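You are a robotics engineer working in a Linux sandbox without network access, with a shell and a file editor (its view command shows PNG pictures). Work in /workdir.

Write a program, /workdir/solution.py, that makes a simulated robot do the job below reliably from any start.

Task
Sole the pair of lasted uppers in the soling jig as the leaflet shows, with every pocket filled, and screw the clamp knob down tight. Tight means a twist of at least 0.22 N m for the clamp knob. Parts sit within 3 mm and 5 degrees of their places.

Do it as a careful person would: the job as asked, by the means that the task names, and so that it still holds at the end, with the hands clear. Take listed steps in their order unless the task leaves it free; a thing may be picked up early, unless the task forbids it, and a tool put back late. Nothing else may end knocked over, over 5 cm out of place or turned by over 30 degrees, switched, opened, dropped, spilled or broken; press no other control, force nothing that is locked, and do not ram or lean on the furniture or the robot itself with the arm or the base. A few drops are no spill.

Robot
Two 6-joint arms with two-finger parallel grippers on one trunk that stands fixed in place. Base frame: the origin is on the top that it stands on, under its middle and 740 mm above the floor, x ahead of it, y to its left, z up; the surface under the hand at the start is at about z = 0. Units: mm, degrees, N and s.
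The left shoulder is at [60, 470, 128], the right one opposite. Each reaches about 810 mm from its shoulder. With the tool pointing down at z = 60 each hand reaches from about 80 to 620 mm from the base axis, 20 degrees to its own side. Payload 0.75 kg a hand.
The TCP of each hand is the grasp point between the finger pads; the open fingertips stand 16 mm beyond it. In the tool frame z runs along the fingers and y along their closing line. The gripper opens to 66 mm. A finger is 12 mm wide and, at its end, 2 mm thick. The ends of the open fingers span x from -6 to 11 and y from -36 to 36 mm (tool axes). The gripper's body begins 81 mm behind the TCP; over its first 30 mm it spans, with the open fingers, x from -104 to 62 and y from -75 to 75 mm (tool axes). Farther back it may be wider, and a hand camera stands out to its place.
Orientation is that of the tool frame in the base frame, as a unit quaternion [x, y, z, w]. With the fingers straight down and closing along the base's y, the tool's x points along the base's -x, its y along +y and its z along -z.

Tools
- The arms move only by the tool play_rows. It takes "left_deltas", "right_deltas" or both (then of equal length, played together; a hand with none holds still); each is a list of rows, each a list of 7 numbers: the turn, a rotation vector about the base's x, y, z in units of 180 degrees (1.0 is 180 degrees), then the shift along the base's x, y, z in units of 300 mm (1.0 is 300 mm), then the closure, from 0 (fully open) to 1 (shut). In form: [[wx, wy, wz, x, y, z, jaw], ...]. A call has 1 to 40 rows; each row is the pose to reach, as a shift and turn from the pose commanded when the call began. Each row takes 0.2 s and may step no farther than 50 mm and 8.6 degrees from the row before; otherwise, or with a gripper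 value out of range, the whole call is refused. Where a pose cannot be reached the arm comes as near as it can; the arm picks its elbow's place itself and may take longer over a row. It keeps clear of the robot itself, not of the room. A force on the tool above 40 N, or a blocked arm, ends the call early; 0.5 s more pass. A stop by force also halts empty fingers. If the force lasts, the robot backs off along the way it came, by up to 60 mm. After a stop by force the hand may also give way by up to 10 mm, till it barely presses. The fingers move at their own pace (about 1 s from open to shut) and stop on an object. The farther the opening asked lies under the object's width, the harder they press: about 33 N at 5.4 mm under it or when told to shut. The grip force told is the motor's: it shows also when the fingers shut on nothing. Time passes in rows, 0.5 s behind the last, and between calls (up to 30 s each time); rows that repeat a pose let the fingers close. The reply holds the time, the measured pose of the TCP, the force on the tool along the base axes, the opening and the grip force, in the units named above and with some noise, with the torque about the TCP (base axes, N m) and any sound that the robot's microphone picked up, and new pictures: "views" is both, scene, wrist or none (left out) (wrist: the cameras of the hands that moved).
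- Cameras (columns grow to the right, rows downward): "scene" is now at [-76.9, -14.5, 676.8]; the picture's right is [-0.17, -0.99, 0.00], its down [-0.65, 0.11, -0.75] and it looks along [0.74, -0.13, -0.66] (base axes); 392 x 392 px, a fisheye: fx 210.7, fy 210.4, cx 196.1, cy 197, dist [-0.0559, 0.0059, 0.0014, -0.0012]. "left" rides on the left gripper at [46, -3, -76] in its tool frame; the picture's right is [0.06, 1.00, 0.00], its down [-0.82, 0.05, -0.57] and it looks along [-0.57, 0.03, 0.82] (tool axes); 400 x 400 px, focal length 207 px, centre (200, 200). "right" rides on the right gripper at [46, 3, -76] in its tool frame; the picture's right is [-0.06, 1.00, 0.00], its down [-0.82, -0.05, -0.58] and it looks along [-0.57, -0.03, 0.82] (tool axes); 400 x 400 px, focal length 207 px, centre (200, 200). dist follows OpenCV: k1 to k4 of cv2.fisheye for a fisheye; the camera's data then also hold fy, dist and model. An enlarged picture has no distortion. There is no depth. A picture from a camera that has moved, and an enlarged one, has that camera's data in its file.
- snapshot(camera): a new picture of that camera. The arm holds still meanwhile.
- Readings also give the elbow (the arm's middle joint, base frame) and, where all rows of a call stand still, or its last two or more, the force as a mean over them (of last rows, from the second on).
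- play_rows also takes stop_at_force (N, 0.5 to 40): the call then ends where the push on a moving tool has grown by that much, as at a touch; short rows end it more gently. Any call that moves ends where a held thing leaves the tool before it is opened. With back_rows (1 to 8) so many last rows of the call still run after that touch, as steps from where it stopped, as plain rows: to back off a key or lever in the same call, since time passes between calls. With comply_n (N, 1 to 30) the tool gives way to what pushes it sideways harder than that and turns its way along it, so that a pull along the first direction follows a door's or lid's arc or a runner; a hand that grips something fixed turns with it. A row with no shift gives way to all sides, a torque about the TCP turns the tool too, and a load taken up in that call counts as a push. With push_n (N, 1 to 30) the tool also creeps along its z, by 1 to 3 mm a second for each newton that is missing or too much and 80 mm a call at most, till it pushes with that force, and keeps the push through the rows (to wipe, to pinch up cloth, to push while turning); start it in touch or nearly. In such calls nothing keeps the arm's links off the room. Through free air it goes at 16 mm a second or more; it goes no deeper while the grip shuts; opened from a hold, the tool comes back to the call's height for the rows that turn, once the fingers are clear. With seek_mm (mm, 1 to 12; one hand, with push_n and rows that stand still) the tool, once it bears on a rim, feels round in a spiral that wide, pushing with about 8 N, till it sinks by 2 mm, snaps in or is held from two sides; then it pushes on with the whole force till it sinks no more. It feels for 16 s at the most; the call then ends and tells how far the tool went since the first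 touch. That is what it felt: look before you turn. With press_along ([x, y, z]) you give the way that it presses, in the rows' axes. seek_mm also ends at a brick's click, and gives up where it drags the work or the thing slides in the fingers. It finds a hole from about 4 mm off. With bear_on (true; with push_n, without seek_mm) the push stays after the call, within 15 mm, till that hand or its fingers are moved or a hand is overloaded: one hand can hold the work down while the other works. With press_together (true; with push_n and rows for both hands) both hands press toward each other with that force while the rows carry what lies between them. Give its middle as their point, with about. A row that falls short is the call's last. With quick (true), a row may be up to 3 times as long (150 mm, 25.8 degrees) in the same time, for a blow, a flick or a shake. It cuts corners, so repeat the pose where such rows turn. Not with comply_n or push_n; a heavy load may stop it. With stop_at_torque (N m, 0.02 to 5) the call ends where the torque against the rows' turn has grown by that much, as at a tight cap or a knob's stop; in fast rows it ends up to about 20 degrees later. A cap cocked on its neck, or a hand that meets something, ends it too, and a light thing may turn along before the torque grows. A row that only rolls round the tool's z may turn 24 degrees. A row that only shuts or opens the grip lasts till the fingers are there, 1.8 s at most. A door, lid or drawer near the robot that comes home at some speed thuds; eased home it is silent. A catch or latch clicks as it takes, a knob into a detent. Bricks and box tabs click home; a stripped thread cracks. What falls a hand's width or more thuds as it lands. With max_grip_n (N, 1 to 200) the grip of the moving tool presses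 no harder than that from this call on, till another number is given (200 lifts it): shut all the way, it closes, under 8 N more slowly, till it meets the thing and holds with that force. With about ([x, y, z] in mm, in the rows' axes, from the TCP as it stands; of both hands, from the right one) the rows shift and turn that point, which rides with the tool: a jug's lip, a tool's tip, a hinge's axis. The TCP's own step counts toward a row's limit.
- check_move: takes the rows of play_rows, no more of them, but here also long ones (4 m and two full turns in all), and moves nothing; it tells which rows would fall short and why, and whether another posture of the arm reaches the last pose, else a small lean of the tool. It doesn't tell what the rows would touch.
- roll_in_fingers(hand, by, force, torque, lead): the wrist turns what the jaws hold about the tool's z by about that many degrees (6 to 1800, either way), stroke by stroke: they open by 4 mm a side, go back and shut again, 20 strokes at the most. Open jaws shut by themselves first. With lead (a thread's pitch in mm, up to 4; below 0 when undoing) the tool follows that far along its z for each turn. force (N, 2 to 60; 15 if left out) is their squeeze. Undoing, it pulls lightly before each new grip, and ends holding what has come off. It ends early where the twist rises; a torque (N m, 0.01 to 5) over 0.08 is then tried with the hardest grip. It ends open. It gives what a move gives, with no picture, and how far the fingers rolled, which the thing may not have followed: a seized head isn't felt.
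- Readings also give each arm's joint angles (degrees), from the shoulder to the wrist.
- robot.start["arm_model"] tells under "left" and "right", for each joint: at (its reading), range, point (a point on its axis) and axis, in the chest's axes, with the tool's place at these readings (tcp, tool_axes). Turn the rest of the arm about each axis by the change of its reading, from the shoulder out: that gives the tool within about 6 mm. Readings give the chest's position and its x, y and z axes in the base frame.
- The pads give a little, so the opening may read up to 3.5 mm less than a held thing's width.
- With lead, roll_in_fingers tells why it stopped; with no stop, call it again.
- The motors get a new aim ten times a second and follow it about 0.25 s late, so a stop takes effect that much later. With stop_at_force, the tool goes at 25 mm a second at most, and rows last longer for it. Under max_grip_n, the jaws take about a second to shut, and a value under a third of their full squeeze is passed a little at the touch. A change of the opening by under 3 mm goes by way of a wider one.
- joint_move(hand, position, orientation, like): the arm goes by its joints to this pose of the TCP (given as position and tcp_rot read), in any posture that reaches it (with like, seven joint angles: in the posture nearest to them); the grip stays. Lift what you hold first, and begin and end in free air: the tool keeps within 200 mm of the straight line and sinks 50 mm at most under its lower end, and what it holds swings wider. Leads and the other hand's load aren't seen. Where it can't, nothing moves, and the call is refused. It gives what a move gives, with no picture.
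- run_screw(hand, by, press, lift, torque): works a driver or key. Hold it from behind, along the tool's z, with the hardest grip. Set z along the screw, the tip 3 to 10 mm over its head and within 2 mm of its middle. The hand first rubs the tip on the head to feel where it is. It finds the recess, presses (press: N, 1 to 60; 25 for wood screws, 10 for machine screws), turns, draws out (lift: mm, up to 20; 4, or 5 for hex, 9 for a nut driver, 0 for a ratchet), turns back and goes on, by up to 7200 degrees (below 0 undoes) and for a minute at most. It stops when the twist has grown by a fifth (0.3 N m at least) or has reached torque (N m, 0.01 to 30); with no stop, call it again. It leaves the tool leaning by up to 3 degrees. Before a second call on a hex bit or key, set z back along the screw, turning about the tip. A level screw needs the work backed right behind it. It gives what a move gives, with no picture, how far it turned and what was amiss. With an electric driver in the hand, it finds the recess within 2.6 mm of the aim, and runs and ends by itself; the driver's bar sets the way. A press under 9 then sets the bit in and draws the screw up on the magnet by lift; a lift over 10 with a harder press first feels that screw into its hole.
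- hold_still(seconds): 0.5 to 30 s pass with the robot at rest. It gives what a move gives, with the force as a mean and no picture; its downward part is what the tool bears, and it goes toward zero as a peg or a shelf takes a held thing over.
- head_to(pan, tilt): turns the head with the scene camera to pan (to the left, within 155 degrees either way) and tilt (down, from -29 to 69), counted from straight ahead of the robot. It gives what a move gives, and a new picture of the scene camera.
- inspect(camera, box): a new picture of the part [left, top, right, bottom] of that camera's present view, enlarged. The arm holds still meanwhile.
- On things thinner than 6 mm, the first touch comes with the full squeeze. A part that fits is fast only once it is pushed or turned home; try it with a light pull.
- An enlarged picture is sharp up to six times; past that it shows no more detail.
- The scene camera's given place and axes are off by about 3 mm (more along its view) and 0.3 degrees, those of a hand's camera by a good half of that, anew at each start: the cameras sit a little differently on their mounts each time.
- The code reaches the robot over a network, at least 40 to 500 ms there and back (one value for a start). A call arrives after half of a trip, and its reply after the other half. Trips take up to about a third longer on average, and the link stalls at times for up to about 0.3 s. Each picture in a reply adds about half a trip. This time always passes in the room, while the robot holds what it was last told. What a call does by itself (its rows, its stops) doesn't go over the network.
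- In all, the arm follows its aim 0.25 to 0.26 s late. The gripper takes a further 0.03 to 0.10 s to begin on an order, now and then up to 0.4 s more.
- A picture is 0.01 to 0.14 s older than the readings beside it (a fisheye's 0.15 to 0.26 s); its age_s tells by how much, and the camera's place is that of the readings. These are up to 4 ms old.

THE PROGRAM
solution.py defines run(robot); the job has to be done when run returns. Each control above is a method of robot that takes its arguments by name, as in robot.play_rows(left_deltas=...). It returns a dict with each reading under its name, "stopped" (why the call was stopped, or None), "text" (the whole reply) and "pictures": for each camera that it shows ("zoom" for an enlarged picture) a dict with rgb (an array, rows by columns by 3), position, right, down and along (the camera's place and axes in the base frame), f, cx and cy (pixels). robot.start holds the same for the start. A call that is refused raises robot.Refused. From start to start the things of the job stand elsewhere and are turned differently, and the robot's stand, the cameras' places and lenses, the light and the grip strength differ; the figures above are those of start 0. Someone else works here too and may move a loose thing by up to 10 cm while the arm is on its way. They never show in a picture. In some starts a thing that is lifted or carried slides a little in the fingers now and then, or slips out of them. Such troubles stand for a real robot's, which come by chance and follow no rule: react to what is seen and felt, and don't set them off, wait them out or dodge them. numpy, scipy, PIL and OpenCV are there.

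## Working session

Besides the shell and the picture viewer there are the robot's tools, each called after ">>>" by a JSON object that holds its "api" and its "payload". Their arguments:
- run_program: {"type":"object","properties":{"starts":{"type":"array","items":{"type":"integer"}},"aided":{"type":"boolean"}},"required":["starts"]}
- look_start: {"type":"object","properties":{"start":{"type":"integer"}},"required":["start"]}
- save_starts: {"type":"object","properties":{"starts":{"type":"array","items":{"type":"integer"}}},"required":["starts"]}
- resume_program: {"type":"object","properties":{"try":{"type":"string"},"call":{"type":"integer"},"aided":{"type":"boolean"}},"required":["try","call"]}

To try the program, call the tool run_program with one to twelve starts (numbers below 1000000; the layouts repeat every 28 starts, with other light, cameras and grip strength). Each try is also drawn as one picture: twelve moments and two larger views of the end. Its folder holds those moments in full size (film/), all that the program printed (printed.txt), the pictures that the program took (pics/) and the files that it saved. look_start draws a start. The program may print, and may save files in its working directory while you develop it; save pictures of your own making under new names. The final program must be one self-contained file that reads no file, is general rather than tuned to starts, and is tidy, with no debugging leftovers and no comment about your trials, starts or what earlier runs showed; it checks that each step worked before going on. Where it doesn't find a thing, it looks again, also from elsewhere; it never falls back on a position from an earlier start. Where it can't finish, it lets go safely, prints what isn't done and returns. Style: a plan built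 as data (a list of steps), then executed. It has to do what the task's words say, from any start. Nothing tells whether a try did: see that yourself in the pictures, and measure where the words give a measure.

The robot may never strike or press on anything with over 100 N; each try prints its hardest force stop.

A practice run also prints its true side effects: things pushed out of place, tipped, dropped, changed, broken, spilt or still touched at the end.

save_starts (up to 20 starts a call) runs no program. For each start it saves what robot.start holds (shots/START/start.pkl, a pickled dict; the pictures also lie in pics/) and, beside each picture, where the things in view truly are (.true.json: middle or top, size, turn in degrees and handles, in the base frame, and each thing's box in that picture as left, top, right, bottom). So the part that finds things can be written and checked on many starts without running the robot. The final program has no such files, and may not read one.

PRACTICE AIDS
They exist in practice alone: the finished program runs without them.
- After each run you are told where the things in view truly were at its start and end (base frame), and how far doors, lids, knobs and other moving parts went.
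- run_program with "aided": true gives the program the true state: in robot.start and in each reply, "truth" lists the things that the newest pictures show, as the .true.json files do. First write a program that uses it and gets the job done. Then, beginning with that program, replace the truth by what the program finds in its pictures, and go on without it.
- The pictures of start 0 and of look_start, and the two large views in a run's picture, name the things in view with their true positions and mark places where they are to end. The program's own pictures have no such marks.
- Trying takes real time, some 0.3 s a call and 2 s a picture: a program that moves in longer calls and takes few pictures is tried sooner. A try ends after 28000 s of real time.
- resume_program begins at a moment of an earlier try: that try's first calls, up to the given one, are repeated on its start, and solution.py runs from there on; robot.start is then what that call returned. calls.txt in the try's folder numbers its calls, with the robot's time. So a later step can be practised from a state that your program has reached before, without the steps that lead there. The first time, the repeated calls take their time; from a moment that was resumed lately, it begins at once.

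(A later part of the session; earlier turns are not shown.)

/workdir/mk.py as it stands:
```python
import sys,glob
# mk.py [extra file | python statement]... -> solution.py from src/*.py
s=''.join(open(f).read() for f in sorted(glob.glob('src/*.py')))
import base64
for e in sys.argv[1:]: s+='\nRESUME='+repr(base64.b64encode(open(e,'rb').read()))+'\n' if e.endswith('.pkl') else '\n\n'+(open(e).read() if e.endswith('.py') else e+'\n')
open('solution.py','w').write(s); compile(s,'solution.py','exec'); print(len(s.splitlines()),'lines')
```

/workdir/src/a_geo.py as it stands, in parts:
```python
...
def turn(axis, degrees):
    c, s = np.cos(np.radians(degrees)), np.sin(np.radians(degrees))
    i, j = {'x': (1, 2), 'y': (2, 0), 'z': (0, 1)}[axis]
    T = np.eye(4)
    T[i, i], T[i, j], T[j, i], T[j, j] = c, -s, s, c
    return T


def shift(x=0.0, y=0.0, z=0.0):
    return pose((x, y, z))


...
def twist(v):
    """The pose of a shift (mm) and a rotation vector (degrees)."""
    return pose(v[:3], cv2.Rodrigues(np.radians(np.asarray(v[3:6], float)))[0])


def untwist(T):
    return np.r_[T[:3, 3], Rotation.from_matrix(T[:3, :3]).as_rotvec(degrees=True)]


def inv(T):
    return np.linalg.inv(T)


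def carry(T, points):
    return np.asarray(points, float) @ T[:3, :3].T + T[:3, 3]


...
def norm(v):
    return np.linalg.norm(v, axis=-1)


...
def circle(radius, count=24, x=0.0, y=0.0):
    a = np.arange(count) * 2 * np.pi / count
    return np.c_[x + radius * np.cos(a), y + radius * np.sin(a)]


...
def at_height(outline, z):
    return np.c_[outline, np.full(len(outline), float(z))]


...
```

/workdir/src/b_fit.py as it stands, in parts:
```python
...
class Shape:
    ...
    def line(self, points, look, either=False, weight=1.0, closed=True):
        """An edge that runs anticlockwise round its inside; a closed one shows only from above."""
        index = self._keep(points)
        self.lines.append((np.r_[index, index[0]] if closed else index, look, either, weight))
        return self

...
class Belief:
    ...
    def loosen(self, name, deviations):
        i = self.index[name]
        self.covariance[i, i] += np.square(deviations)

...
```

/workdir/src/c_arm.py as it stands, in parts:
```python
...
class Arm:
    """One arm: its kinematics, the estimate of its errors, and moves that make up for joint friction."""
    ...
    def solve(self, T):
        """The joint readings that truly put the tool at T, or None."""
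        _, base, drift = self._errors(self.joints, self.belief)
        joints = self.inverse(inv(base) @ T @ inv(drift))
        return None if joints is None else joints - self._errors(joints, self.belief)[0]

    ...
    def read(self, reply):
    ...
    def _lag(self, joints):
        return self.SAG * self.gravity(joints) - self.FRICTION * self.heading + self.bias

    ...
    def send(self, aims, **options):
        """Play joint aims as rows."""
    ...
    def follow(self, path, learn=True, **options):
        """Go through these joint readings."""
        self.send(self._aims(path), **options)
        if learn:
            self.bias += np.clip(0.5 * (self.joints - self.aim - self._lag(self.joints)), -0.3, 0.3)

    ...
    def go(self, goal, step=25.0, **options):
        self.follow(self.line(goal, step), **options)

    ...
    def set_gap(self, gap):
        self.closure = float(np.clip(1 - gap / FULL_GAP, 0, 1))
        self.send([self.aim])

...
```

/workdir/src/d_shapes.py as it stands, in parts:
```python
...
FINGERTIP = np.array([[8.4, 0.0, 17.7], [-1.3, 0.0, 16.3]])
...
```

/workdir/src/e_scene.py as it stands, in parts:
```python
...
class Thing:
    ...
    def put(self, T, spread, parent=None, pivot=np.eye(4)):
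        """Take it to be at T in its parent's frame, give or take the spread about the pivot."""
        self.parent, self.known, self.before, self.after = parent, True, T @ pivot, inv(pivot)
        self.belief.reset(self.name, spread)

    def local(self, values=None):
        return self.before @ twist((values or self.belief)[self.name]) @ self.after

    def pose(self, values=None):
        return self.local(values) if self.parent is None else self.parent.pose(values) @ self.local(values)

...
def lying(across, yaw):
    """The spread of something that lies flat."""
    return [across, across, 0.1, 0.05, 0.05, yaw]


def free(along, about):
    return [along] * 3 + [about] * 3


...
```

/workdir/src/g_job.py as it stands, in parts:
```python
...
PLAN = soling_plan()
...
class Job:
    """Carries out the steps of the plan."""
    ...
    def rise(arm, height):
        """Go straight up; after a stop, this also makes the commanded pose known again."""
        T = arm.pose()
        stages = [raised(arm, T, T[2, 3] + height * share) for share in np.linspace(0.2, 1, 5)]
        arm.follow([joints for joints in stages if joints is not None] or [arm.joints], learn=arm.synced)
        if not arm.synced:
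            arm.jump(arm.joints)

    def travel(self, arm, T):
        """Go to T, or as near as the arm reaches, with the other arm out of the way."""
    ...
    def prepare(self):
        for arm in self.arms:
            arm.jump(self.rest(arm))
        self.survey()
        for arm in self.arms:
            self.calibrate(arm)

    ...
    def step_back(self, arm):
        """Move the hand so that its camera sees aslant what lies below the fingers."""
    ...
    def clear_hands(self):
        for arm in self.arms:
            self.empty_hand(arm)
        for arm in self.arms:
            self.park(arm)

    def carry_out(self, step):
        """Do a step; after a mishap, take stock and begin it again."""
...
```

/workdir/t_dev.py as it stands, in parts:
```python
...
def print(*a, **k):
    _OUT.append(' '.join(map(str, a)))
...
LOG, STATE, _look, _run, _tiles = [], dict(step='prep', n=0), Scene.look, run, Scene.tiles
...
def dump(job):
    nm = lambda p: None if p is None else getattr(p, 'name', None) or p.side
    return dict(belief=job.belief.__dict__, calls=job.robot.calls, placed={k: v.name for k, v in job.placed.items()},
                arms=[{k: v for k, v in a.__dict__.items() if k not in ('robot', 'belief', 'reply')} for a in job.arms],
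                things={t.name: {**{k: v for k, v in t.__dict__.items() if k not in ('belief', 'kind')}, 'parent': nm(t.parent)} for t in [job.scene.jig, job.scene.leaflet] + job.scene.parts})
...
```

View /tmp/m.png

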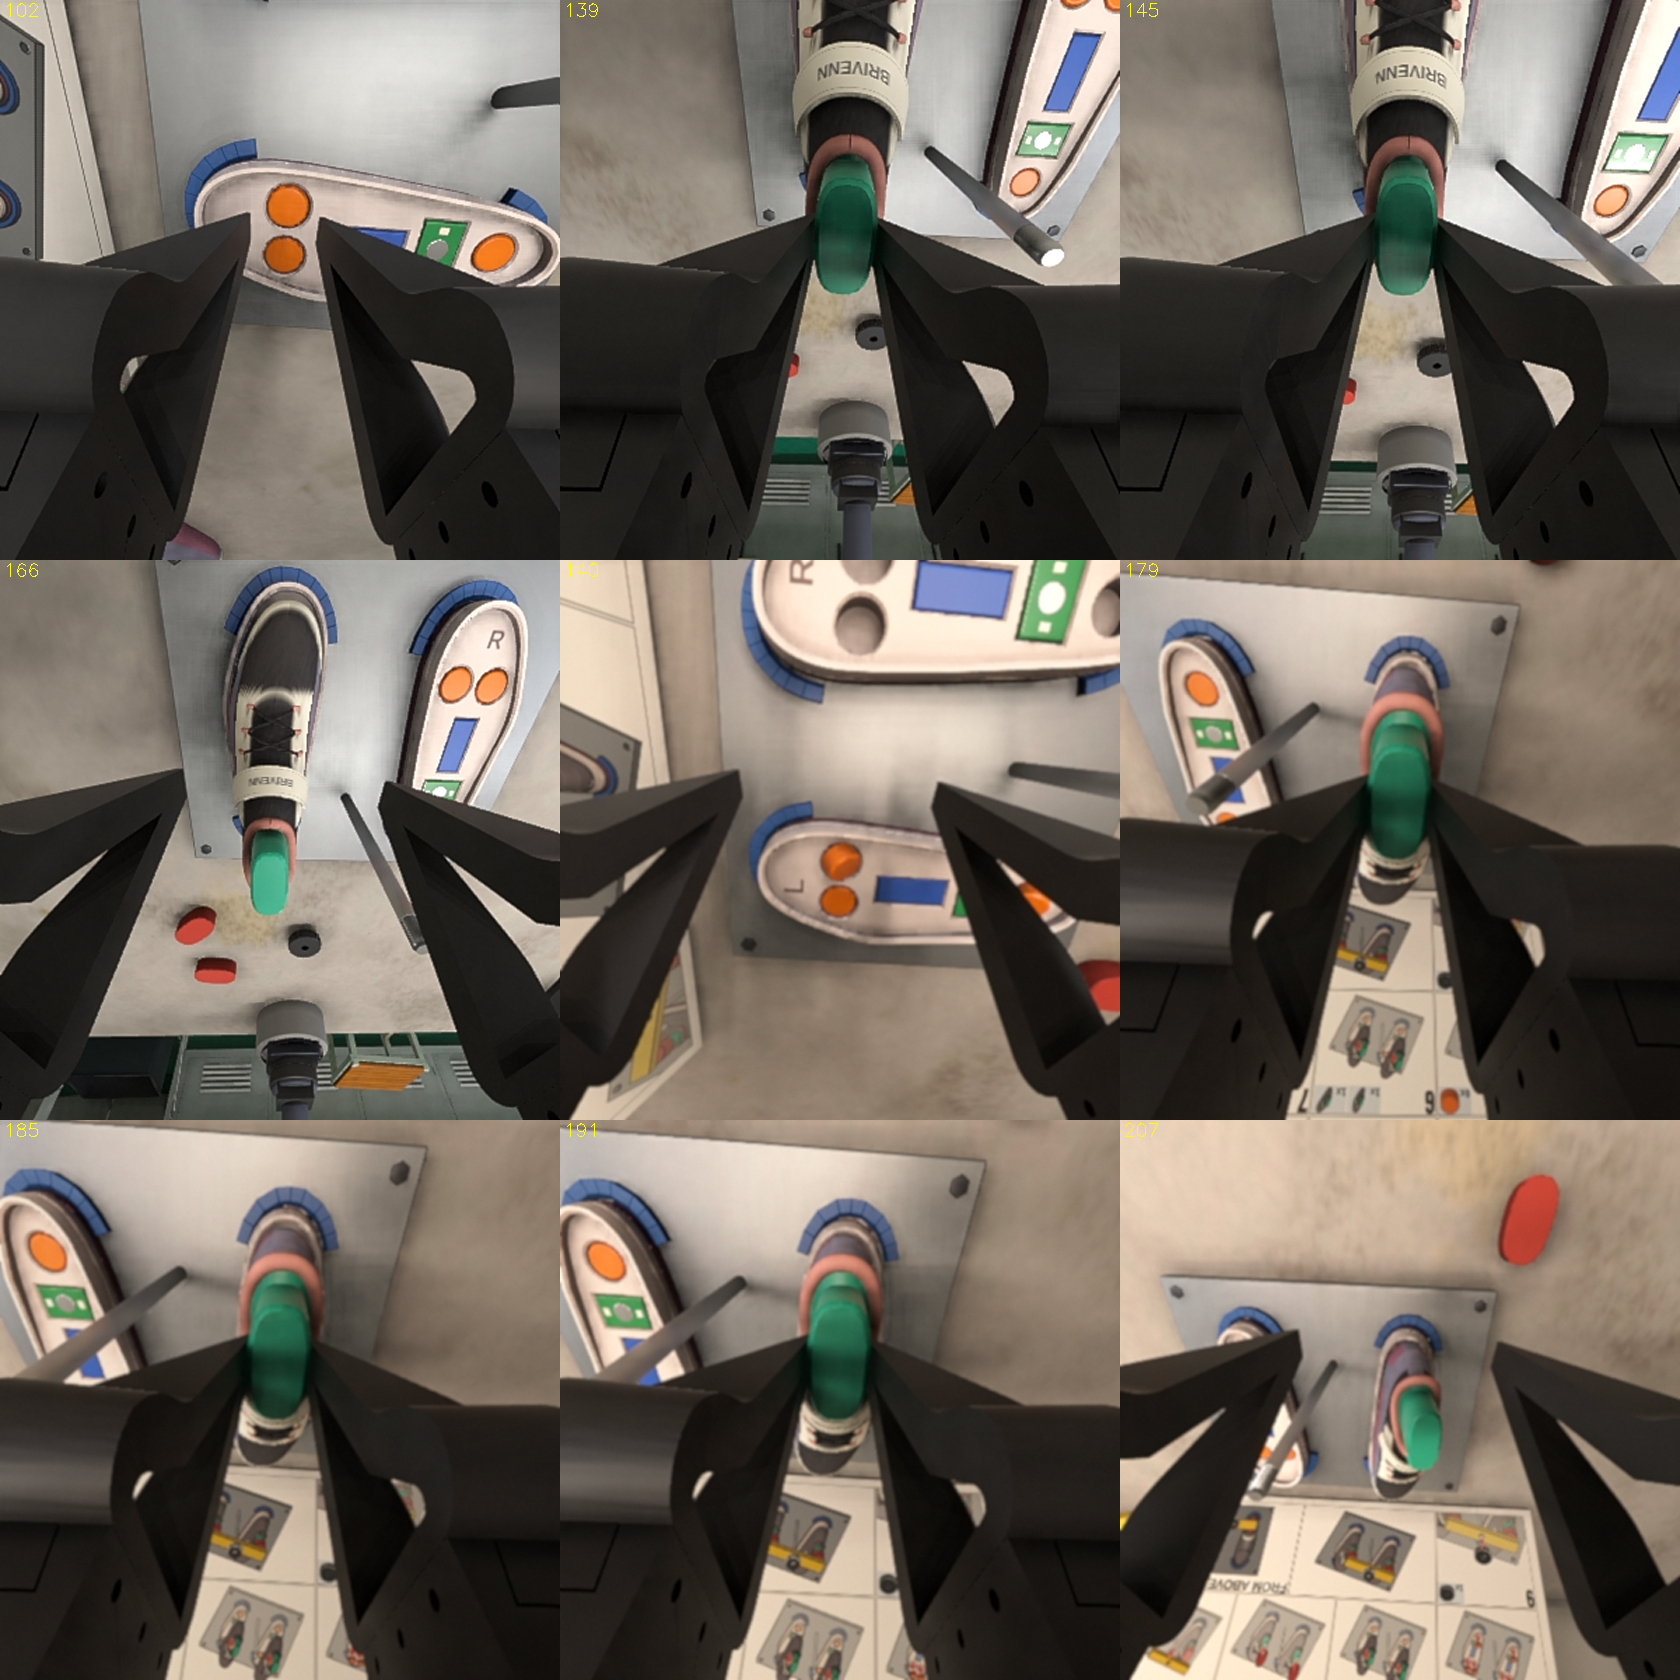

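```bash
cd /workdir && awk '/== left inner pad/,/== right heel pad/' runs/021_start8/out.txt | cut -c1-150; cat > m_z.py <<'E'
import re,glob,sys,collections,numpy as np
np.set_printoptions(precision=1,suppress=True,linewidth=220)
D=collections.defaultdict(list)
vec=lambda s:np.array(s.split(),float)
for f in sorted(glob.glob(f'runs/{sys.argv[1]}*/out.txt')):
    for blk in open(f).read().split('== ')[1:]:
        if 'rests' not in blk: continue
        name=re.sub(r'(heel|outer|inner) pad','pad',blk.split(' call')[0]); name=re.sub('^(left|right) ','',name)
        after=blk.split('gap 0.0')[-1]
        own=vec(re.search(r'own \[(.*?)\]',after).group(1)); miss=[vec(m) for m in re.findall(r'miss \[(.*?)\]',after)]
        rest=vec(re.search(r'rests \[(.*?)\]',after).group(1)); arm=re.search(r'choice .*\] (\w+)',blk).group(1)
        D[name,arm].append((own,miss[-1],rest,len(miss),f[14:16]))
for k,v in sorted(D.items()):
    o,m,r=(np.array([x[i] for x in v]) for i in range(3))
    print(k,len(v),'own',o.mean(0)[:3],o.std(0)[:3],'miss',np.median(m,0),m.std(0)[:3],'rest',np.median(r,0)[:3],r.std(0)[:3])
    if k[0] in('pad','arch shank','heel light'): print('     z',np.sort(m[:,2]),'\n     rest',np.sort(r[:,2]))
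E
python m_z.py 021; cat x_press.py
```

```text
== left inner pad call 255 t 488
  choice cushion pad 10 [188. 414.] left cost 4.8 w 18 lean 12 
  L127 hion pad 10:0.90/35 sur 0.7 arm [ 0.  -0.1  0. ] own [ 0.3  2.2  0.   0.  -0.   0.4]
  L128 hion pad 10:0.79/53 sur 1.1 arm [ 0.1  0.1 -0.2] own [ 0.8 -0.6 -0.  -0.  -0.   2.7]
  gap 0.0 -> 17.3 33.0N z 19.4 F [ 0.68 -1.21  5.88]
  L129 hion pad 10:0.48/61 t midsole 2:0.75/228 sur 3.4 arm [-0.6  0.6  0.4] own [-1.4  0.4 -0.3 -0.3 -1.8 -0.3]
  L130 hion pad 10:0.48/61 t midsole 2:0.75/228 sur 3.4 arm [-0.6  0.6  0.4] own [-1.4  0.4 -0.3 -0.3 -1.8 -0.4]
  L131 hion pad 10:0.48/61 t midsole 2:0.75/228 sur 3.4 arm [-0.6  0.6  0.4] own [-1.4  0.4 -0.3 -0.3 -1.8 -0.4]
  L132 hion pad 10:0.69/61 t midsole 2:0.65/209 sur 2.7 arm [-0.3  0.2  0.3] own [ 0.7  0.1 -0.8  0.4 -0.5  0.4]
  L133 hion pad 10:0.70/61 t midsole 2:0.65/209 sur 2.7 arm [-0.3  0.2  0.3] own [ 0.7  0.1 -0.8  0.4 -0.5  0.4]
  L134 hion pad 10:0.70/61 t midsole 2:0.65/209 sur 2.7 arm [-0.3  0.2  0.3] own [ 0.7  0.1 -0.8  0.4 -0.5  0.4]
  L135 hion pad 10:0.63/62 t midsole 2:0.54/215 sur 3.6 arm [-0.2 -0.3 -0.4] own [ 0.3  0.  -0.7  0.4 -0.4 -0.2]
  L136 hion pad 10:0.63/61 t midsole 2:0.54/215 sur 3.5 arm [-0.2 -0.3 -0.4] own [ 0.3  0.  -0.7  0.4 -0.4 -0.2]
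  L137 hion pad 10:0.63/61 t midsole 2:0.54/215 sur 3.5 arm [-0.2 -0.3 -0.4] own [ 0.3  0.  -0.7  0.4 -0.4 -0.2]
   miss [-1.7 -2.4  8.6 -0.8  0.5  0.6] proud 2.6 [ 4.3 -3.3 10.1]
  gap 22.9 -> 23.3 0.1N z 48.8 F [-1.25  0.76  6.41]
  L138 hion pad 10:0.52/32 sur 4.8 arm [-0.2  0.7 -0.6] own [ 0.1 -0.5  2.8  0.4 -0.4  0. ]
  L139 hion pad 10:0.52/32 sur 4.8 arm [-0.2  0.7 -0.6] own [ 0.1 -0.5  2.8  0.4 -0.4  0. ]
  L140 hion pad 10:0.01/47 sur 4.6 arm [-0.2  0.7 -0.6] own [ 0.   0.2  0.1 -0.   0.   0. ]
   rests [ 0.1 -0.5  2.8  0.4 -0.4  0. ]
== right heel pad call 272 t 519
('arch shank', 'left') 9 own [ 0.5  0.  -0.5] [1.4 0.1 0.9] miss [ 0.2 -0.5  7.7 -0.9 -0.1  0.2] [0.7 0.8 2.2] rest [ 0.1 -0.3  2.8] [0.3 0.2 0.5]
     z [ 4.3  4.7  7.4  7.5  7.7  7.8  8.7 10.8 11.2] 
     rest [2.1 2.2 2.7 2.7 2.8 3.  3.1 3.1 3.8]
('arch shank', 'right') 8 own [ 0.4  0.1 -0.7] [0.8 0.2 0.6] miss [-0.5 -0.2  6.1 -0.6  0.  -0.1] [0.4 0.5 0.9] rest [ 0.2 -0.2  3.8] [0.4 0.3 1.1]
     z [5.2 5.7 6.  6.  6.2 6.4 6.8 8.3] 
     rest [1.1 2.3 3.3 3.6 3.9 4.  4.4 4.9]
('cap', 'left') 8 own [0.5 0.1 0.6] [1.4 0.1 1.8] miss [ 0.5 -0.2  1.7  0.6  0.2 -0.2] [0.8 0.9 2.6] rest [ 0.2 -0.2  0.5] [0.3 0.3 1.9]
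('cap', 'right') 8 own [-0.2  0.1  0. ] [0.7 0.1 1.1] miss [-0.1 -0.7  0.2 -0.3 -0.3 -0.1] [0.7 0.6 0.2] rest [-0.1 -0.5  0. ] [0.2 0.3 0.4]
('clamp knob', 'left') 1 own [-3.3 -0.1 -2.3] [0. 0. 0.] miss [ 2.6  0.2 -1.9  0.1 -1.9 -0.6] [0. 0. 0.] rest [0.1 0.  0.5] [0. 0. 0.]
('clamp knob', 'right') 4 own [-0.6  0.   0.4] [1.  0.1 0.3] miss [ 0.5 -0.3  1.7  0.1 -0.6 -0.1] [0.5 0.2 0.6] rest [-0.1  0.1  1.3] [0.3 0.2 0.4]
('heel light', 'left') 8 own [ 0.2  0.1 -0.8] [1.1 0.1 0.6] miss [ 0.5 -0.1  8.7 -0.5  0.   0.3] [0.7 0.8 1.5] rest [ 0.  -0.2  1.6] [0.2 0.1 0.4]
     z [ 6.3  8.   8.   8.5  8.8  8.8 10.2 11.7] 
     rest [1.  1.1 1.1 1.6 1.6 1.8 1.9 1.9]
('heel light', 'right') 8 own [-0.2 -0.  -0.4] [0.7 0.1 0.5] miss [-0.6 -0.2  7.2 -0.2 -0.2 -0.2] [0.9 0.7 1.7] rest [ 0.2 -0.1  2.2] [0.4 0.1 1.6]
     z [ 5.7  5.7  6.1  7.   7.5  8.5  8.7 10.9] 
     rest [0.5 0.5 1.9 2.2 2.2 2.4 2.4 6. ]
('midsole', 'left') 9 own [-0.6 -0.  -0.4] [0.6 0.1 0.6] miss [ 0.1 -0.7 -0.6 -0.4 -0.3  0. ] [0.5 0.5 0.2] rest [-0.1 -0.4 -0.3] [0.3 0.3 0.2]
('midsole', 'right') 9 own [ 0.   0.  -0.5] [0.8 0.1 0.3] miss [ 0.7  1.  -0.7  0.4 -0.3  0. ] [0.3 0.4 0.2] rest [ 0.   0.5 -0.6] [0.2 0.3 0.3]
('outsole', 'left') 10 own [ 0.2  0.  -0.1] [1.2 0.1 0.9] miss [ 0.5 -0.4  0.8 -0.1 -0.9  0.1] [0.7 0.3 0.3] rest [-0.2  0.   0.1] [0.4 0.3 0.4]
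('outsole', 'right') 9 own [ 0.6  0.1 -0.4] [0.2 0.1 0.6] miss [ 0.4  0.5  1.   0.  -1.1  0. ] [0.2 0.3 0.2] rest [ 0.   0.1 -0.2] [0.3 0.3 0.2]
('pad', 'left') 24 own [-0.7  0.1  0.3] [1.2 0.2 0.7] miss [ 0.4 -0.3  7.  -0.2 -0.3  0.2] [1.3 1.1 1.6] rest [ 0.  -0.1  1.5] [0.1 0.2 1. ]
     z [2.7 3.3 4.5 4.9 5.1 5.2 5.7 5.8 6.2 6.8 6.8 7.  7.  7.  7.1 7.3 7.6 7.7 7.7 7.8 8.5 8.6 8.6 8.7] 
     rest [0.2 0.6 0.7 0.7 0.7 0.8 0.9 1.2 1.3 1.4 1.4 1.5 1.5 1.7 1.7 1.8 1.8 2.3 2.3 2.6 2.8 2.8 3.7 4.1]
('pad', 'right') 24 own [-0.6 -0.  -0. ] [0.7 0.1 0.6] miss [-0.1  0.6  6.4  0.3 -0.2 -0.2] [1.  0.7 1.4] rest [ 0.  -0.1  1.6] [0.2 0.2 1.3]
     z [2.7 4.1 4.2 4.2 4.5 4.7 4.7 5.3 5.7 5.9 6.1 6.4 6.4 6.4 6.5 6.8 7.  7.1 7.2 7.3 7.5 7.6 8.2 8.2] 
     rest [-0.2  0.2  0.5  0.6  0.6  1.   1.1  1.2  1.3  1.5  1.5  1.6  1.7  2.1  2.2  2.6  2.9  3.1  3.4  3.5  3.6  3.8  4.1  4.6]
('press bar', 'right') 5 own [-0.5  0.   0.1] [0.7 0.1 2.1] miss [-0.8 -0.1  1.2  0.4  0.4  0.1] [0.8 0.3 2. ] rest [-0.3 -0.1  2.6] [0.3 0.3 1.1]
('upper', 'left') 8 own [ 0.2  0.2 -1. ] [1.1 0.2 0.4] miss [-0.7  0.5  0.3 -0.1 -0.2  0.2] [1.6 0.7 3.1] rest [ 0.1 -0.1  0.5] [0.9 0.4 1.5]
('upper', 'right') 8 own [ 0.  -0.  -0.3] [0.8 0.2 0.8] miss [ 0.7  0.3 -0.3  0.2 -0.2 -0.2] [0.7 0.4 0.3] rest [0.6 0.3 0.5] [0.4 0.2 0.3]
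def _run(robot):
    job = Job(robot); job.prepare(); J = job.scene.jig.pose()
    for arm, yaw, p in ((job.arms[0], 0, (0, 100)), (job.arms[1], 90, (20, -100))):
        arm.closure = 1.0
        goal = lambda h: J @ shift(*p, PLATE_TOP + 17.7 + h) @ turn('z', yaw) @ DOWN
        job.travel(arm, goal(30)); job.observe(arm, [job.scene.jig]); arm.go(goal(8), 4); job.observe(arm, [job.scene.jig])
        def rep(tag):
            arm.read(robot.hold_still(seconds=0.5))
            print(f' {arm.side[0]} {tag} p {(arm.pose()[:3, 3] - goal(0)[:3, 3]).round(1)} lag {(arm.aim - arm.joints).round(2)} F {arm.force.round(1)} T {arm.reply[arm.side + "_torque"]}')
        rep('free')
        try:
            for h in (4, 0, -3, -6, -10, -15, -20, -28):
                arm.send(arm._aims([arm.solve(goal(h))])); rep(h)
            job.observe(arm, [job.scene.jig], least=0); rep('seen')
            for h in (-15, -6):
                arm.send(arm._aims([arm.solve(goal(h))])); rep(h)
            for x in (2, 4, 8, 12):
                arm.send(arm._aims([arm.solve(shift(x) @ goal(-6))])); rep(f'x{x}')
        except Trouble as e: print(e)
        job.rise(arm, 50)
```

```bash
cd /workdir && cp -r src src_021 && cat > x_tap.py <<'E'
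import json
REC = []
def hover(self, goal, within=0.3, tries=4):
    joints = self.solve(goal)
    self.heading = np.where(joints - self.solve(shift(z=5) @ goal) < 0, -1.0, 1.0)
    back = 2.7 * self.FRICTION * self.heading
    hist = []
    for _ in range(tries):
        aim = joints - self._lag(joints)
        lifted = np.where([0, 1, 1, 0, 0, 0], aim - back, self.aim)
        self.send([lifted, aim - back, aim - back, aim - 0.3 * back, aim - 0.1 * back, aim])
        self.bias += self.joints - joints
        miss = self.pose()[:3, 3] - goal[:3, 3]
        hist.append([*miss, *(self.joints - joints)])
        if norm(miss[:2]) < within and abs(miss[2]) < 1: break
    return hist
def press(self, start, goal, extra=0.0, dither=0.0):
    path = self.line(goal, 1.0, start)
    down = np.eye(6)[1] * self.heading * np.degrees(extra / norm(goal[:2, 3] - self.shoulder[:2]))
    aims = [q - self._lag(q) for q in path]
    aims += [aims[-1] + down * (k + 1) / 4 for k in range(4) if extra]
    if dither:
        aims += aims[-1:] * 4
        for k in range(len(aims) - 1):
            wave = np.array([0, 0, 0, np.cos(k * np.pi / 2), np.sin(k * np.pi / 2), np.cos(k * np.pi / 2.5)])
            aims[k] = aims[k] - self.FRICTION * self.heading * [0, 0, 0, 1, 1, 1] + (self.FRICTION + dither) * wave
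    self.send(aims)
    return self.pose()[:3, 3] - goal[:3, 3]
Arm.hover, Arm.press = hover, press
RNG = np.random.default_rng()
def insert(self, part, choice, step):
    arm, base, entry, standoff = choice.arm, self.placed[step.base], step.entry, self.standoff(step)
    seat = step.seat @ turn('z', choice.place_turn)
    def goal(height): return shift(z=height) @ base.pose() @ seat @ inv(part.local())
    def observe():
        part.loosen(free(0.5, 0.7)); return self.observe(arm, [part, base])
    def state():
        return dict(miss=untwist(inv(base.pose() @ step.seat) @ part.pose() @ turn('z', -choice.place_turn)).tolist(), tip=float(carry(inv(base.pose() @ seat) @ arm.pose(), np.vstack([FINGERTIP + [0, s * arm.gap / 2, 0] for s in (-1, 1)]))[:, 2].min()), local=untwist(inv(choice.grasp.tool) @ inv(part.local())).tolist(), F=arm.force.tolist(), n=STATE['n'])
    self.travel(arm, goal(entry + 30))
    if base is not self.scene.jig: base.loosen(lying(0.3, 0.3))
    observe(); arm.go(goal(entry + 5), 8)
    ring = [(0, 0), (0, 0)] + [tuple(p) for p in circle(1.2, 6)] + [tuple(p) for p in circle(2.2, 8)]
    N = 10
    for k in range(N + len(ring)):
        offset = np.sqrt(RNG.random()) * 2.2 * circle(1.0, 360)[RNG.integers(360)] if k < N else np.array(ring[k - N], float)
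        if k == 0: offset *= 0
        dither = 0.3 * (k % 2)
        if k: arm.hover(goal(entry + 3), tries=1)
        fit = observe(); r = dict(step=step.name, arm=arm.side, k=k, offset=offset.tolist(), dither=dither, entry=entry, standoff=standoff, score=fit.score[part], axis=(inv(base.pose() @ step.seat) @ arm.pose())[:3, 0].tolist())
        aside = shift(*(base.pose()[:2, :2] @ offset)); top = aside @ goal(entry + 2.5)
        r['hover'] = arm.hover(top); r['s0'] = state()
        if k == 0:
            arm.read(self.robot.hold_still(seconds=2)); r['creep'] = (arm.pose()[:3, 3] - top[:3, 3]).tolist()
        mid = aside @ goal(entry - 3.5)
        r['p1'] = arm.press(top, mid, 0, dither).tolist(); r['s1'] = state()
        r['p2'] = arm.press(mid, aside @ goal(standoff - 1), 4, dither).tolist(); r['s2'] = state()
        observe(); r['s3'] = s = state(); REC.append(r)
        miss = inv(base.pose() @ seat) @ part.pose()
        proud = carry(miss, at_height(part.kind.blocks[0][0], 0))[:, 2].max(); r['proud'] = float(proud)
        json.dump(REC, open('rec.json', 'w'))
        if k >= N and (s['tip'] - entry < 2.6 and norm(s['miss'][:2]) < 1.6 if standoff else proud < 3.2): break
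    arm.follow([arm.joints], learn=False)
    arm.set_gap(part.width + 5)
    part.put(seat, [0.6, 0.6, 2.5, 2, 2, 1.5], base)
    self.rise(arm, 30)
    arm.closure = 0.0
    self.step_back(arm)
    self.observe(arm, [part], least=0.0)
    print('   rests', self.belief[part.name].round(1))
    part.put(part.before @ twist(self.belief[part.name] * [1, 1, 0, 0, 0, 1]), [0.4, 0.4, 0.2, 0.1, 0.1, 0.3], base)
Job.insert = insert
def _run(robot):
    job = Job(robot); job.prepare()
    for step in PLAN[:18]:
        if 'outer' in step.name or 'heel pad' in step.name: continue
        if not job.carry_out(step) and ('sole' in step.name or 'upper' in step.name): break
    job.clear_hands()
E
python mk.py t_dev.py x_tap.py
```

```text
1811 lines
```

>>> {"api": "run_program", "payload": {"starts": [2,8,9,10,12,15,16,18]}}

```text
start 2: the program ran to its end; ended at 3750 s after 1921 calls; force stops 2, the hardest at 53 N; side effects: none; picture: runs/023_start2/film.png
truly, at the start (base frame, mm): left outsole middle [357.0, 174.0, 5.0], turned -10.0 degrees; left midsole middle [524.0, 284.0, 11.0], turned -8.0 degrees; lasted left upper middle [535.0, 419.0, 41.0], turned 123.0 degrees; cushion pad middle [183.0, 222.0, 5.0], turned -51.0 degrees; cushion pad middle [391.0, 409.0, 5.0], turned 59.0 degrees; heel light middle [196.0, 339.0, 5.0], turned -18.0 degrees; arch shank middle [316.0, 310.0, 5.0], turned 154.0 degrees; press cap middle [133.0, 100.0, 9.0], turned 84.0 degrees; right outsole middle [437.0, -202.0, 5.0], turned 7.0 degrees; right midsole middle [620.0, -347.0, 11.0], turned -136.0 degrees; lasted right upper middle [448.0, -307.0, 41.0], turned -173.0 degrees; cushion pad middle [280.0, 24.0, 5.0], turned 161.0 degrees; cushion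 pad middle [246.0, -314.0, 5.0], turned -111.0 degrees; arch shank middle [311.0, -249.0, 5.0], turned -56.0 degrees; press cap middle [213.0, 115.0, 9.0], turned 135.0 degrees; press bar middle [436.0, -510.0, 6.0], turned -11.0 degrees
truly, at the end (base frame, mm): left midsole middle [411.0, 41.0, 27.0], turned 1.0 degrees; lasted left upper middle [411.0, 42.0, 73.0], turned 1.0 degrees; cushion pad middle [340.0, 476.0, 5.0], turned -36.0 degrees; cushion pad middle [451.0, 29.0, 26.0], turned 157.0 degrees; arch shank middle [416.0, 42.0, 26.0], turned -179.0 degrees; press cap middle [371.0, -79.0, 116.0], turned 0.0 degrees; right outsole middle [413.0, -80.0, 16.0], turned 0.0 degrees; right midsole middle [413.0, -80.0, 27.0], turned -1.0 degrees; lasted right upper middle [413.0, -79.0, 73.0], turned -1.0 degrees; cushion pad middle [178.0, -422.0, 5.0], turned -54.0 degrees; press cap middle [362.0, 38.0, 118.0], turned -6.0 degrees; press bar middle [436.0, -510.0, 6.0], turned -11.0 degrees; clamp knob middle [188.0, -4.0, 9.0], turned -69.0 degrees
left midsole: the move was stopped: stopped in row 3 (left hand): the force on the tool passed its limit at 40 N (the readings are from after the stop); the commanded pose is now the measured one
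left midsole: the move was stopped: stopped in row 3 (left hand): the force on the tool passed its limit at 53 N (the readings are from after the stop); the commanded pose is now the measured one
left arch shank: the arch shank is not where it should be
END calls 1921 t 3750.0 real 5275

start 8: the program ran to its end; ended at 1581 s after 891 calls; force stops 5, the hardest at 46 N; side effects: none; picture: runs/023_start8/film.png
truly, at the start (base frame, mm): left outsole middle [427.0, 170.0, 5.0], turned 1.0 degrees; left midsole middle [550.0, 259.0, 11.0], turned -2.0 degrees; lasted left upper middle [478.0, 364.0, 41.0], turned -11.0 degrees; cushion pad middle [218.0, 266.0, 5.0], turned 71.0 degrees; cushion pad middle [294.0, 477.0, 5.0], turned 60.0 degrees; heel light middle [398.0, 445.0, 5.0], turned -96.0 degrees; arch shank middle [134.0, 279.0, 5.0], turned -172.0 degrees; press cap middle [156.0, 83.0, 9.0], turned -51.0 degrees; right outsole middle [432.0, -242.0, 5.0], turned -5.0 degrees; right midsole middle [511.0, -452.0, 11.0], turned -90.0 degrees; lasted right upper middle [274.0, -463.0, 41.0], turned -66.0 degrees; cushion pad middle [237.0, -160.0, 5.0], turned -33.0 degrees; cushion pad middle [207.0, -261.0, 5.0], turned 78.0 degrees; cushion pad middle [283.0, -194.0, 5.0], turned 123.0 degrees; arch shank middle [263.0, -85.0, 5.0], turned -27.0 degrees; press cap middle [262.0, 115.0, 9.0], turned 176.0 degrees
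truly, at the end (base frame, mm): left midsole middle [412.0, 41.0, 27.0], turned -1.0 degrees; lasted left upper middle [478.0, 364.0, 41.0], turned -11.0 degrees; cushion pad middle [294.0, 477.0, 5.0], turned 60.0 degrees; heel light middle [398.0, 445.0, 5.0], turned -96.0 degrees; arch shank middle [134.0, 279.0, 5.0], turned -172.0 degrees; press cap middle [156.0, 83.0, 9.0], turned -51.0 degrees; right outsole middle [412.0, -81.0, 17.0], turned 0.0 degrees; right midsole middle [235.0, -209.0, 27.0], turned -102.0 degrees; lasted right upper middle [274.0, -463.0, 41.0], turned -66.0 degrees; cushion pad middle [207.0, -261.0, 5.0], turned 78.0 degrees; press cap middle [262.0, 115.0, 9.0], turned 176.0 degrees; press bar middle [617.0, -332.0, 6.0], turned -72.0 degrees; clamp knob middle [151.0, -309.0, 9.0], turned 48.0 degrees
w 5 (right hand): the force on the tool passed its limit at 40 N (the readings are from after the stop); the commanded pose is now the measured one
right midsole: the move was stopped: stopped in row 5 (right hand): the force on the tool passed its limit at 40 N (the readings are from after the stop); the commanded pose is now the measured one
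right midsole: the move was stopped: stopped in row 2 (right hand): the force on the tool passed its limit at 46 N (the readings are from after the stop); the commanded pose is now the measured one
right midsole: the fingers did not close on the right midsole
right midsole: the fingers did not close on the right midsole
END calls 891 t 1581.4 real 2363

start 9: the program ran to its end; ended at 3785 s after 1681 calls; force stops 0; side effects: none; picture: runs/023_start9/film.png
truly, at the start (base frame, mm): left outsole middle [441.0, 173.0, 5.0], turned 7.0 degrees; left midsole middle [447.0, 291.0, 11.0], turned 0.0 degrees; cushion pad middle [585.0, 256.0, 5.0], turned -87.0 degrees; cushion pad middle [250.0, 56.0, 5.0], turned 102.0 degrees; cushion pad middle [241.0, 125.0, 5.0], turned 23.0 degrees; heel light middle [181.0, 334.0, 5.0], turned -146.0 degrees; press cap middle [112.0, 167.0, 9.0], turned -66.0 degrees; right outsole middle [449.0, -197.0, 5.0], turned 3.0 degrees; right midsole middle [486.0, -371.0, 11.0], turned 89.0 degrees; lasted right upper middle [288.0, -469.0, 41.0], turned -57.0 degrees; cushion pad middle [452.0, -259.0, 5.0], turned -180.0 degrees; cushion pad middle [229.0, -270.0, 5.0], turned 179.0 degrees; heel light middle [347.0, -323.0, 5.0], turned -93.0 degrees; press cap middle [295.0, -302.0, 9.0], turned 98.0 degrees; press bar middle [612.0, -371.0, 6.0], turned -105.0 degrees; clamp knob middle [258.0, -136.0, 9.0], turned 174.0 degrees
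truly, at the end (base frame, mm): left outsole middle [413.0, 40.0, 16.0], turned 0.0 degrees; left midsole middle [413.0, 40.0, 27.0], turned 1.0 degrees; lasted left upper middle [413.0, 40.0, 73.0], turned 1.0 degrees; cushion pad middle [585.0, 256.0, 5.0], turned -87.0 degrees; cushion pad middle [250.0, 56.0, 5.0], turned 102.0 degrees; cushion pad middle [453.0, 28.0, 26.0], turned 90.0 degrees; arch shank middle [418.0, 41.0, 26.0], turned -179.0 degrees; press cap middle [370.0, 40.0, 116.0], turned -180.0 degrees; right outsole middle [413.0, -81.0, 16.0], turned 0.0 degrees; right midsole middle [413.0, -80.0, 27.0], turned -1.0 degrees; lasted right upper middle [413.0, -80.0, 73.0], turned -1.0 degrees; cushion pad middle [229.0, -270.0, 5.0], turned 179.0 degrees; press cap middle [370.0, -81.0, 116.0], turned 180.0 degrees; press bar middle [612.0, -371.0, 6.0], turned -105.0 degrees; clamp knob middle [258.0, -136.0, 9.0], turned 174.0 degrees
END calls 1681 t 3785.3 real 4996

start 10: the program ran to its end; ended at 189 s after 78 calls; force stops 0; side effects: none; picture: runs/023_start10/film.png
truly, at the start (base frame, mm): left outsole middle [343.0, 159.0, 5.0], turned 1.0 degrees; left midsole middle [266.0, 308.0, 11.0], turned 180.0 degrees; lasted left upper middle [411.0, 448.0, 41.0], turned 68.0 degrees; cushion pad middle [226.0, 436.0, 5.0], turned -9.0 degrees; heel light middle [193.0, 42.0, 5.0], turned -170.0 degrees; press cap middle [157.0, 188.0, 9.0], turned -144.0 degrees; right outsole middle [292.0, -214.0, 5.0], turned 171.0 degrees; right midsole middle [556.0, -372.0, 11.0], turned 71.0 degrees; lasted right upper middle [277.0, -498.0, 41.0], turned -86.0 degrees; cushion pad middle [247.0, -381.0, 5.0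], turned 90.0 degrees; cushion pad middle [150.0, -372.0, 5.0], turned -63.0 degrees; arch shank middle [109.0, -357.0, 5.0], turned 92.0 degrees; press cap middle [53.0, -327.0, 9.0], turned -147.0 degrees; press bar middle [398.0, -447.0, 6.0], turned 109.0 degrees; clamp knob middle [138.0, 116.0, 9.0], turned -62.0 degrees; soling leaflet middle [547.0, -18.0, 133.0], turned -91.0 degrees
truly, at the end (base frame, mm): left outsole middle [331.0, 77.0, 20.0], turned 2.0 degrees; left midsole middle [266.0, 308.0, 11.0], turned 180.0 degrees; lasted left upper middle [411.0, 448.0, 41.0], turned 68.0 degrees; press cap middle [157.0, 188.0, 9.0], turned -144.0 degrees; right outsole middle [292.0, -214.0, 5.0], turned 171.0 degrees; right midsole middle [556.0, -372.0, 11.0], turned 71.0 degrees; lasted right upper middle [277.0, -498.0, 41.0], turned -86.0 degrees; cushion pad middle [247.0, -381.0, 5.0], turned 90.0 degrees; cushion pad middle [150.0, -372.0, 5.0], turned -63.0 degrees; arch shank middle [109.0, -357.0, 5.0], turned 92.0 degrees; press cap middle [53.0, -327.0, 9.0], turned -147.0 degrees; press bar middle [398.0, -447.0, 6.0], turned 109.0 degrees; clamp knob middle [138.0, 116.0, 9.0], turned -62.0 degrees; left cavity frame middle [338.0, -839.0, 14.0], turned -90.0 degrees
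left outsole: the move was stopped: stopped in row 5 (left hand): the held thing left the tool; the commanded pose is now the measured one
left outsole: the left outsole cannot be reached
left outsole: the left outsole cannot be reached
left outsole: the left outsole cannot be reached
left outsole: the left outsole cannot be reached
left outsole: the left outsole cannot be reached
END calls 78 t 188.3 real 324

start 12: the program ran to its end; ended at 461 s after 239 calls; force stops 2, the hardest at 40 N; side effects: sj out l is still touched; picture: runs/023_start12/film.png
truly, at the start (base frame, mm): left outsole middle [422.0, 166.0, 5.0], turned -6.0 degrees; left midsole middle [161.0, 279.0, 11.0], turned -90.0 degrees; lasted left upper middle [498.0, 326.0, 41.0], turned 57.0 degrees; cushion pad middle [332.0, 256.0, 5.0], turned 36.0 degrees; cushion pad middle [374.0, 353.0, 5.0], turned 122.0 degrees; cushion pad middle [243.0, 29.0, 5.0], turned 176.0 degrees; heel light middle [395.0, 246.0, 5.0], turned 160.0 degrees; arch shank middle [292.0, 192.0, 5.0], turned -127.0 degrees; press cap middle [246.0, 263.0, 9.0], turned 108.0 degrees; right outsole middle [399.0, -200.0, 5.0], turned 3.0 degrees; right midsole middle [415.0, -298.0, 11.0], turned -7.0 degrees; lasted right upper middle [342.0, -488.0, 41.0], turned 76.0 degrees; cushion pad middle [306.0, -373.0, 5.0], turned 123.0 degrees; cushion pad middle [215.0, -343.0, 5.0], turned -29.0 degrees; heel light middle [273.0, -203.0, 5.0], turned 178.0 degrees; press cap middle [115.0, 92.0, 9.0], turned 122.0 degrees
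truly, at the end (base frame, mm): left outsole middle [414.0, 41.0, 22.0], turned 0.0 degrees; left midsole middle [161.0, 279.0, 11.0], turned -90.0 degrees; lasted left upper middle [542.0, 295.0, 41.0], turned 73.0 degrees; cushion pad middle [332.0, 256.0, 5.0], turned 36.0 degrees; cushion pad middle [374.0, 353.0, 5.0], turned 122.0 degrees; heel light middle [395.0, 246.0, 5.0], turned 160.0 degrees; arch shank middle [292.0, 192.0, 5.0], turned -127.0 degrees; press cap middle [246.0, 263.0, 9.0], turned 108.0 degrees; right outsole middle [399.0, -200.0, 5.0], turned 3.0 degrees; right midsole middle [415.0, -298.0, 11.0], turned -7.0 degrees; lasted right upper middle [342.0, -488.0, 41.0], turned 76.0 degrees; cushion pad middle [306.0, -373.0, 5.0], turned 123.0 degrees; cushion pad middle [177.0, -403.0, 5.0], turned -77.0 degrees; cushion pad middle [215.0, -343.0, 5.0], turned -29.0 degrees; heel light middle [273.0, -203.0, 5.0], turned 178.0 degrees; arch shank middle [497.0, -389.0, 5.0], turned 149.0 degrees
was stopped: stopped in row 3 (left hand): the force on the tool passed its limit at 40 N (the readings are from after the stop); the commanded pose is now the measured one
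left outsole: the move was stopped: stopped in row 3 (left hand): the force on the tool passed its limit at 40 N (the readings are from after the stop); the commanded pose is now the measured one
e()
                 ~~~~~~~~~^^^^^
  File "solution.py", line 1739, in hover
    self.heading = np.where(joints - self.solve(shift(z=5) @ goal) < 0, -1.0, 1.0)
                            ~~~~~~~^~~~~~~~~~~~~~~~~~~~~~~~~~~~~~~
TypeError: unsupported operand type(s) for -: 'NoneType' and 'NoneType'

END calls 239 t 461.1 real 664

start 15: the program ran to its end; ended at 502 s after 273 calls; force stops 6, the hardest at 50 N; side effects: sj out l is still touched; picture: runs/023_start15/film.png
truly, at the start (base frame, mm): left outsole middle [380.0, 157.0, 5.0], turned 2.0 degrees; left midsole middle [538.0, 305.0, 11.0], turned 163.0 degrees; lasted left upper middle [385.0, 471.0, 41.0], turned 130.0 degrees; cushion pad middle [314.0, -172.0, 5.0], turned -25.0 degrees; cushion pad middle [292.0, 224.0, 5.0], turned 5.0 degrees; heel light middle [243.0, -61.0, 5.0], turned 40.0 degrees; arch shank middle [199.0, 214.0, 5.0], turned 107.0 degrees; press cap middle [359.0, 258.0, 9.0], turned -123.0 degrees; right outsole middle [437.0, -214.0, 5.0], turned 0.0 degrees; right midsole middle [425.0, -305.0, 11.0], turned -4.0 degrees; lasted right upper middle [461.0, -445.0, 41.0], turned 128.0 degrees; cushion pad middle [297.0, -330.0, 5.0], turned -136.0 degrees; cushion pad middle [328.0, -468.0, 5.0], turned -120.0 degrees; heel light middle [168.0, -266.0, 5.0], turned 80.0 degrees; arch shank middle [284.0, -399.0, 5.0], turned 89.0 degrees; press cap middle [198.0, -334.0, 9.0], turned -51.0 degrees
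truly, at the end (base frame, mm): left outsole middle [420.0, 53.0, 48.0], turned -11.0 degrees; left midsole middle [538.0, 305.0, 11.0], turned 163.0 degrees; lasted left upper middle [385.0, 471.0, 41.0], turned 130.0 degrees; cushion pad middle [292.0, 224.0, 5.0], turned 5.0 degrees; cushion pad middle [110.0, 166.0, 5.0], turned -86.0 degrees; heel light middle [243.0, -61.0, 5.0], turned 40.0 degrees; press cap middle [359.0, 258.0, 9.0], turned -123.0 degrees; right outsole middle [437.0, -214.0, 5.0], turned 0.0 degrees; right midsole middle [425.0, -305.0, 11.0], turned -4.0 degrees; lasted right upper middle [461.0, -445.0, 41.0], turned 128.0 degrees; cushion pad middle [222.0, -487.0, 5.0], turned -72.0 degrees; cushion pad middle [297.0, -330.0, 5.0], turned -136.0 degrees; cushion pad middle [328.0, -468.0, 5.0], turned -120.0 degrees; heel light middle [168.0, -266.0, 5.0], turned 80.0 degrees; arch shank middle [284.0, -399.0, 5.0], turned 89.0 degrees; press cap middle [198.0, -334.0, 9.0], turned -51.0 degrees
was stopped: stopped in row 5 (left hand): the force on the tool passed its limit at 50 N (the readings are from after the stop); the commanded pose is now the measured one
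left outsole: the move was stopped: stopped in row 5 (left hand): the force on the tool passed its limit at 47 N (the readings are from after the stop); the commanded pose is now the measured one
n.py", line 588, in send
    raise Trouble('the move was stopped: ' + str(self.reply['stopped']))
<run_path>.Trouble: the move was stopped: stopped in row 4 (left hand): the force on the tool passed its limit at 40 N (the readings are from after the stop); the commanded pose is now the measured one

END calls 273 t 502.2 real 732

start 16: the program ran to its end; ended at 1618 s after 921 calls; force stops 7, the hardest at 40 N; side effects: none; picture: runs/023_start16/film.png
truly, at the start (base frame, mm): left outsole middle [369.0, 214.0, 5.0], turned -1.0 degrees; left midsole middle [529.0, 328.0, 11.0], turned 87.0 degrees; lasted left upper middle [244.0, 507.0, 41.0], turned -171.0 degrees; heel light middle [257.0, 313.0, 5.0], turned 98.0 degrees; arch shank middle [266.0, 399.0, 5.0], turned 149.0 degrees; press cap middle [237.0, 203.0, 9.0], turned 83.0 degrees; right outsole middle [339.0, -169.0, 5.0], turned -4.0 degrees; right midsole middle [400.0, -293.0, 11.0], turned 16.0 degrees; lasted right upper middle [314.0, -422.0, 41.0], turned 20.0 degrees; cushion pad middle [220.0, -36.0, 5.0], turned 123.0 degrees; arch shank middle [191.0, -351.0, 5.0], turned 47.0 degrees; press cap middle [65.0, -217.0, 9.0], turned -94.0 degrees; press bar middle [592.0, -327.0, 6.0], turned 112.0 degrees; clamp knob middle [107.0, 179.0, 9.0], turned 56.0 degrees; soling leaflet middle [589.0, 4.0, 133.0], turned -91.0 degrees
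truly, at the end (base frame, mm): left outsole middle [362.0, 91.0, 17.0], turned 0.0 degrees; left midsole middle [361.0, 92.0, 29.0], turned 1.0 degrees; lasted left upper middle [244.0, 507.0, 41.0], turned -171.0 degrees; cushion pad middle [464.0, 404.0, 5.0], turned -30.0 degrees; cushion pad middle [169.0, 137.0, 5.0], turned -136.0 degrees; heel light middle [257.0, 313.0, 5.0], turned 98.0 degrees; arch shank middle [266.0, 399.0, 5.0], turned 149.0 degrees; press cap middle [229.0, 201.0, 9.0], turned 83.0 degrees; right outsole middle [362.0, -30.0, 17.0], turned 0.0 degrees; right midsole middle [232.0, -169.0, 11.0], turned -39.0 degrees; lasted right upper middle [314.0, -422.0, 41.0], turned 20.0 degrees; cushion pad middle [220.0, -36.0, 5.0], turned 123.0 degrees; cushion pad middle [142.0, -40.0, 5.0], turned -43.0 degrees; heel light middle [168.0, 8.0, 5.0], turned -147.0 degrees; arch shank middle [191.0, -351.0, 5.0], turned 47.0 degrees; press cap middle [65.0, -217.0, 9.0], turned -94.0 degrees
easured one
right midsole: the move was stopped: stopped in row 6 (right hand): the force on the tool passed its limit at 40 N (the readings are from after the stop); the commanded pose is now the measured one
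right midsole: the fingers did not close on the right midsole
right midsole: the move was stopped: stopped in row 3 (right hand): the force on the tool passed its limit at 40 N (the readings are from after the stop); the commanded pose is now the measured one
right midsole: the move was stopped: stopped in row 6 (right hand): the force on the tool passed its limit at 40 N (the readings are from after the stop); the commanded pose is now the measured one
END calls 921 t 1617.8 real 2420

start 18: the program ran to its end; ended at 1690 s after 768 calls; force stops 5, the hardest at 40 N; side effects: none; picture: runs/023_start18/film.png
truly, at the start (base frame, mm): left outsole middle [448.0, 156.0, 5.0], turned -6.0 degrees; left midsole middle [437.0, 323.0, 11.0], turned -29.0 degrees; lasted left upper middle [634.0, 426.0, 41.0], turned 37.0 degrees; cushion pad middle [250.0, -103.0, 5.0], turned 89.0 degrees; cushion pad middle [253.0, 267.0, 5.0], turned -116.0 degrees; heel light middle [219.0, 456.0, 5.0], turned -35.0 degrees; arch shank middle [281.0, 226.0, 5.0], turned 0.0 degrees; press cap middle [184.0, 180.0, 9.0], turned 154.0 degrees; right outsole middle [436.0, -219.0, 5.0], turned 2.0 degrees; right midsole middle [164.0, -276.0, 11.0], turned -74.0 degrees; lasted right upper middle [415.0, -370.0, 41.0], turned 168.0 degrees; cushion pad middle [203.0, -80.0, 5.0], turned 157.0 degrees; cushion pad middle [286.0, -435.0, 5.0], turned 90.0 degrees; cushion pad middle [320.0, -295.0, 5.0], turned 28.0 degrees; heel light middle [559.0, -274.0, 5.0], turned 116.0 degrees; arch shank middle [499.0, -287.0, 5.0], turned 152.0 degrees
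truly, at the end (base frame, mm): left midsole middle [412.0, 40.0, 27.0], turned 0.0 degrees; lasted left upper middle [634.0, 426.0, 41.0], turned 37.0 degrees; cushion pad middle [432.0, -187.0, 5.0], turned -154.0 degrees; cushion pad middle [253.0, 267.0, 5.0], turned -116.0 degrees; arch shank middle [281.0, 226.0, 5.0], turned 0.0 degrees; press cap middle [184.0, 180.0, 9.0], turned 154.0 degrees; right outsole middle [413.0, -82.0, 17.0], turned 0.0 degrees; right midsole middle [217.0, -152.0, 11.0], turned 30.0 degrees; lasted right upper middle [415.0, -370.0, 41.0], turned 168.0 degrees; cushion pad middle [286.0, -435.0, 5.0], turned 90.0 degrees; cushion pad middle [320.0, -295.0, 5.0], turned 28.0 degrees; press cap middle [213.0, 7.0, 9.0], turned 9.0 degrees; press bar middle [528.0, -499.0, 6.0], turned 13.0 degrees; clamp knob middle [120.0, 66.0, 9.0], turned 124.0 degrees
re from after the stop); the commanded pose is now the measured one
right midsole: the move was stopped: stopped in row 3 (right hand): the force on the tool passed its limit at 40 N (the readings are from after the stop); the commanded pose is now the measured one
right midsole: the move was stopped: stopped in row 13 (right hand): the held thing left the tool; the commanded pose is now the measured one
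right midsole: the fingers did not close on the right midsole
right midsole: the move was stopped: stopped in row 1 (right hand): the force on the tool passed its limit at 40 N (the readings are from after the stop); the commanded pose is now the measured one
END calls 768 t 1690.0 real 2382
```

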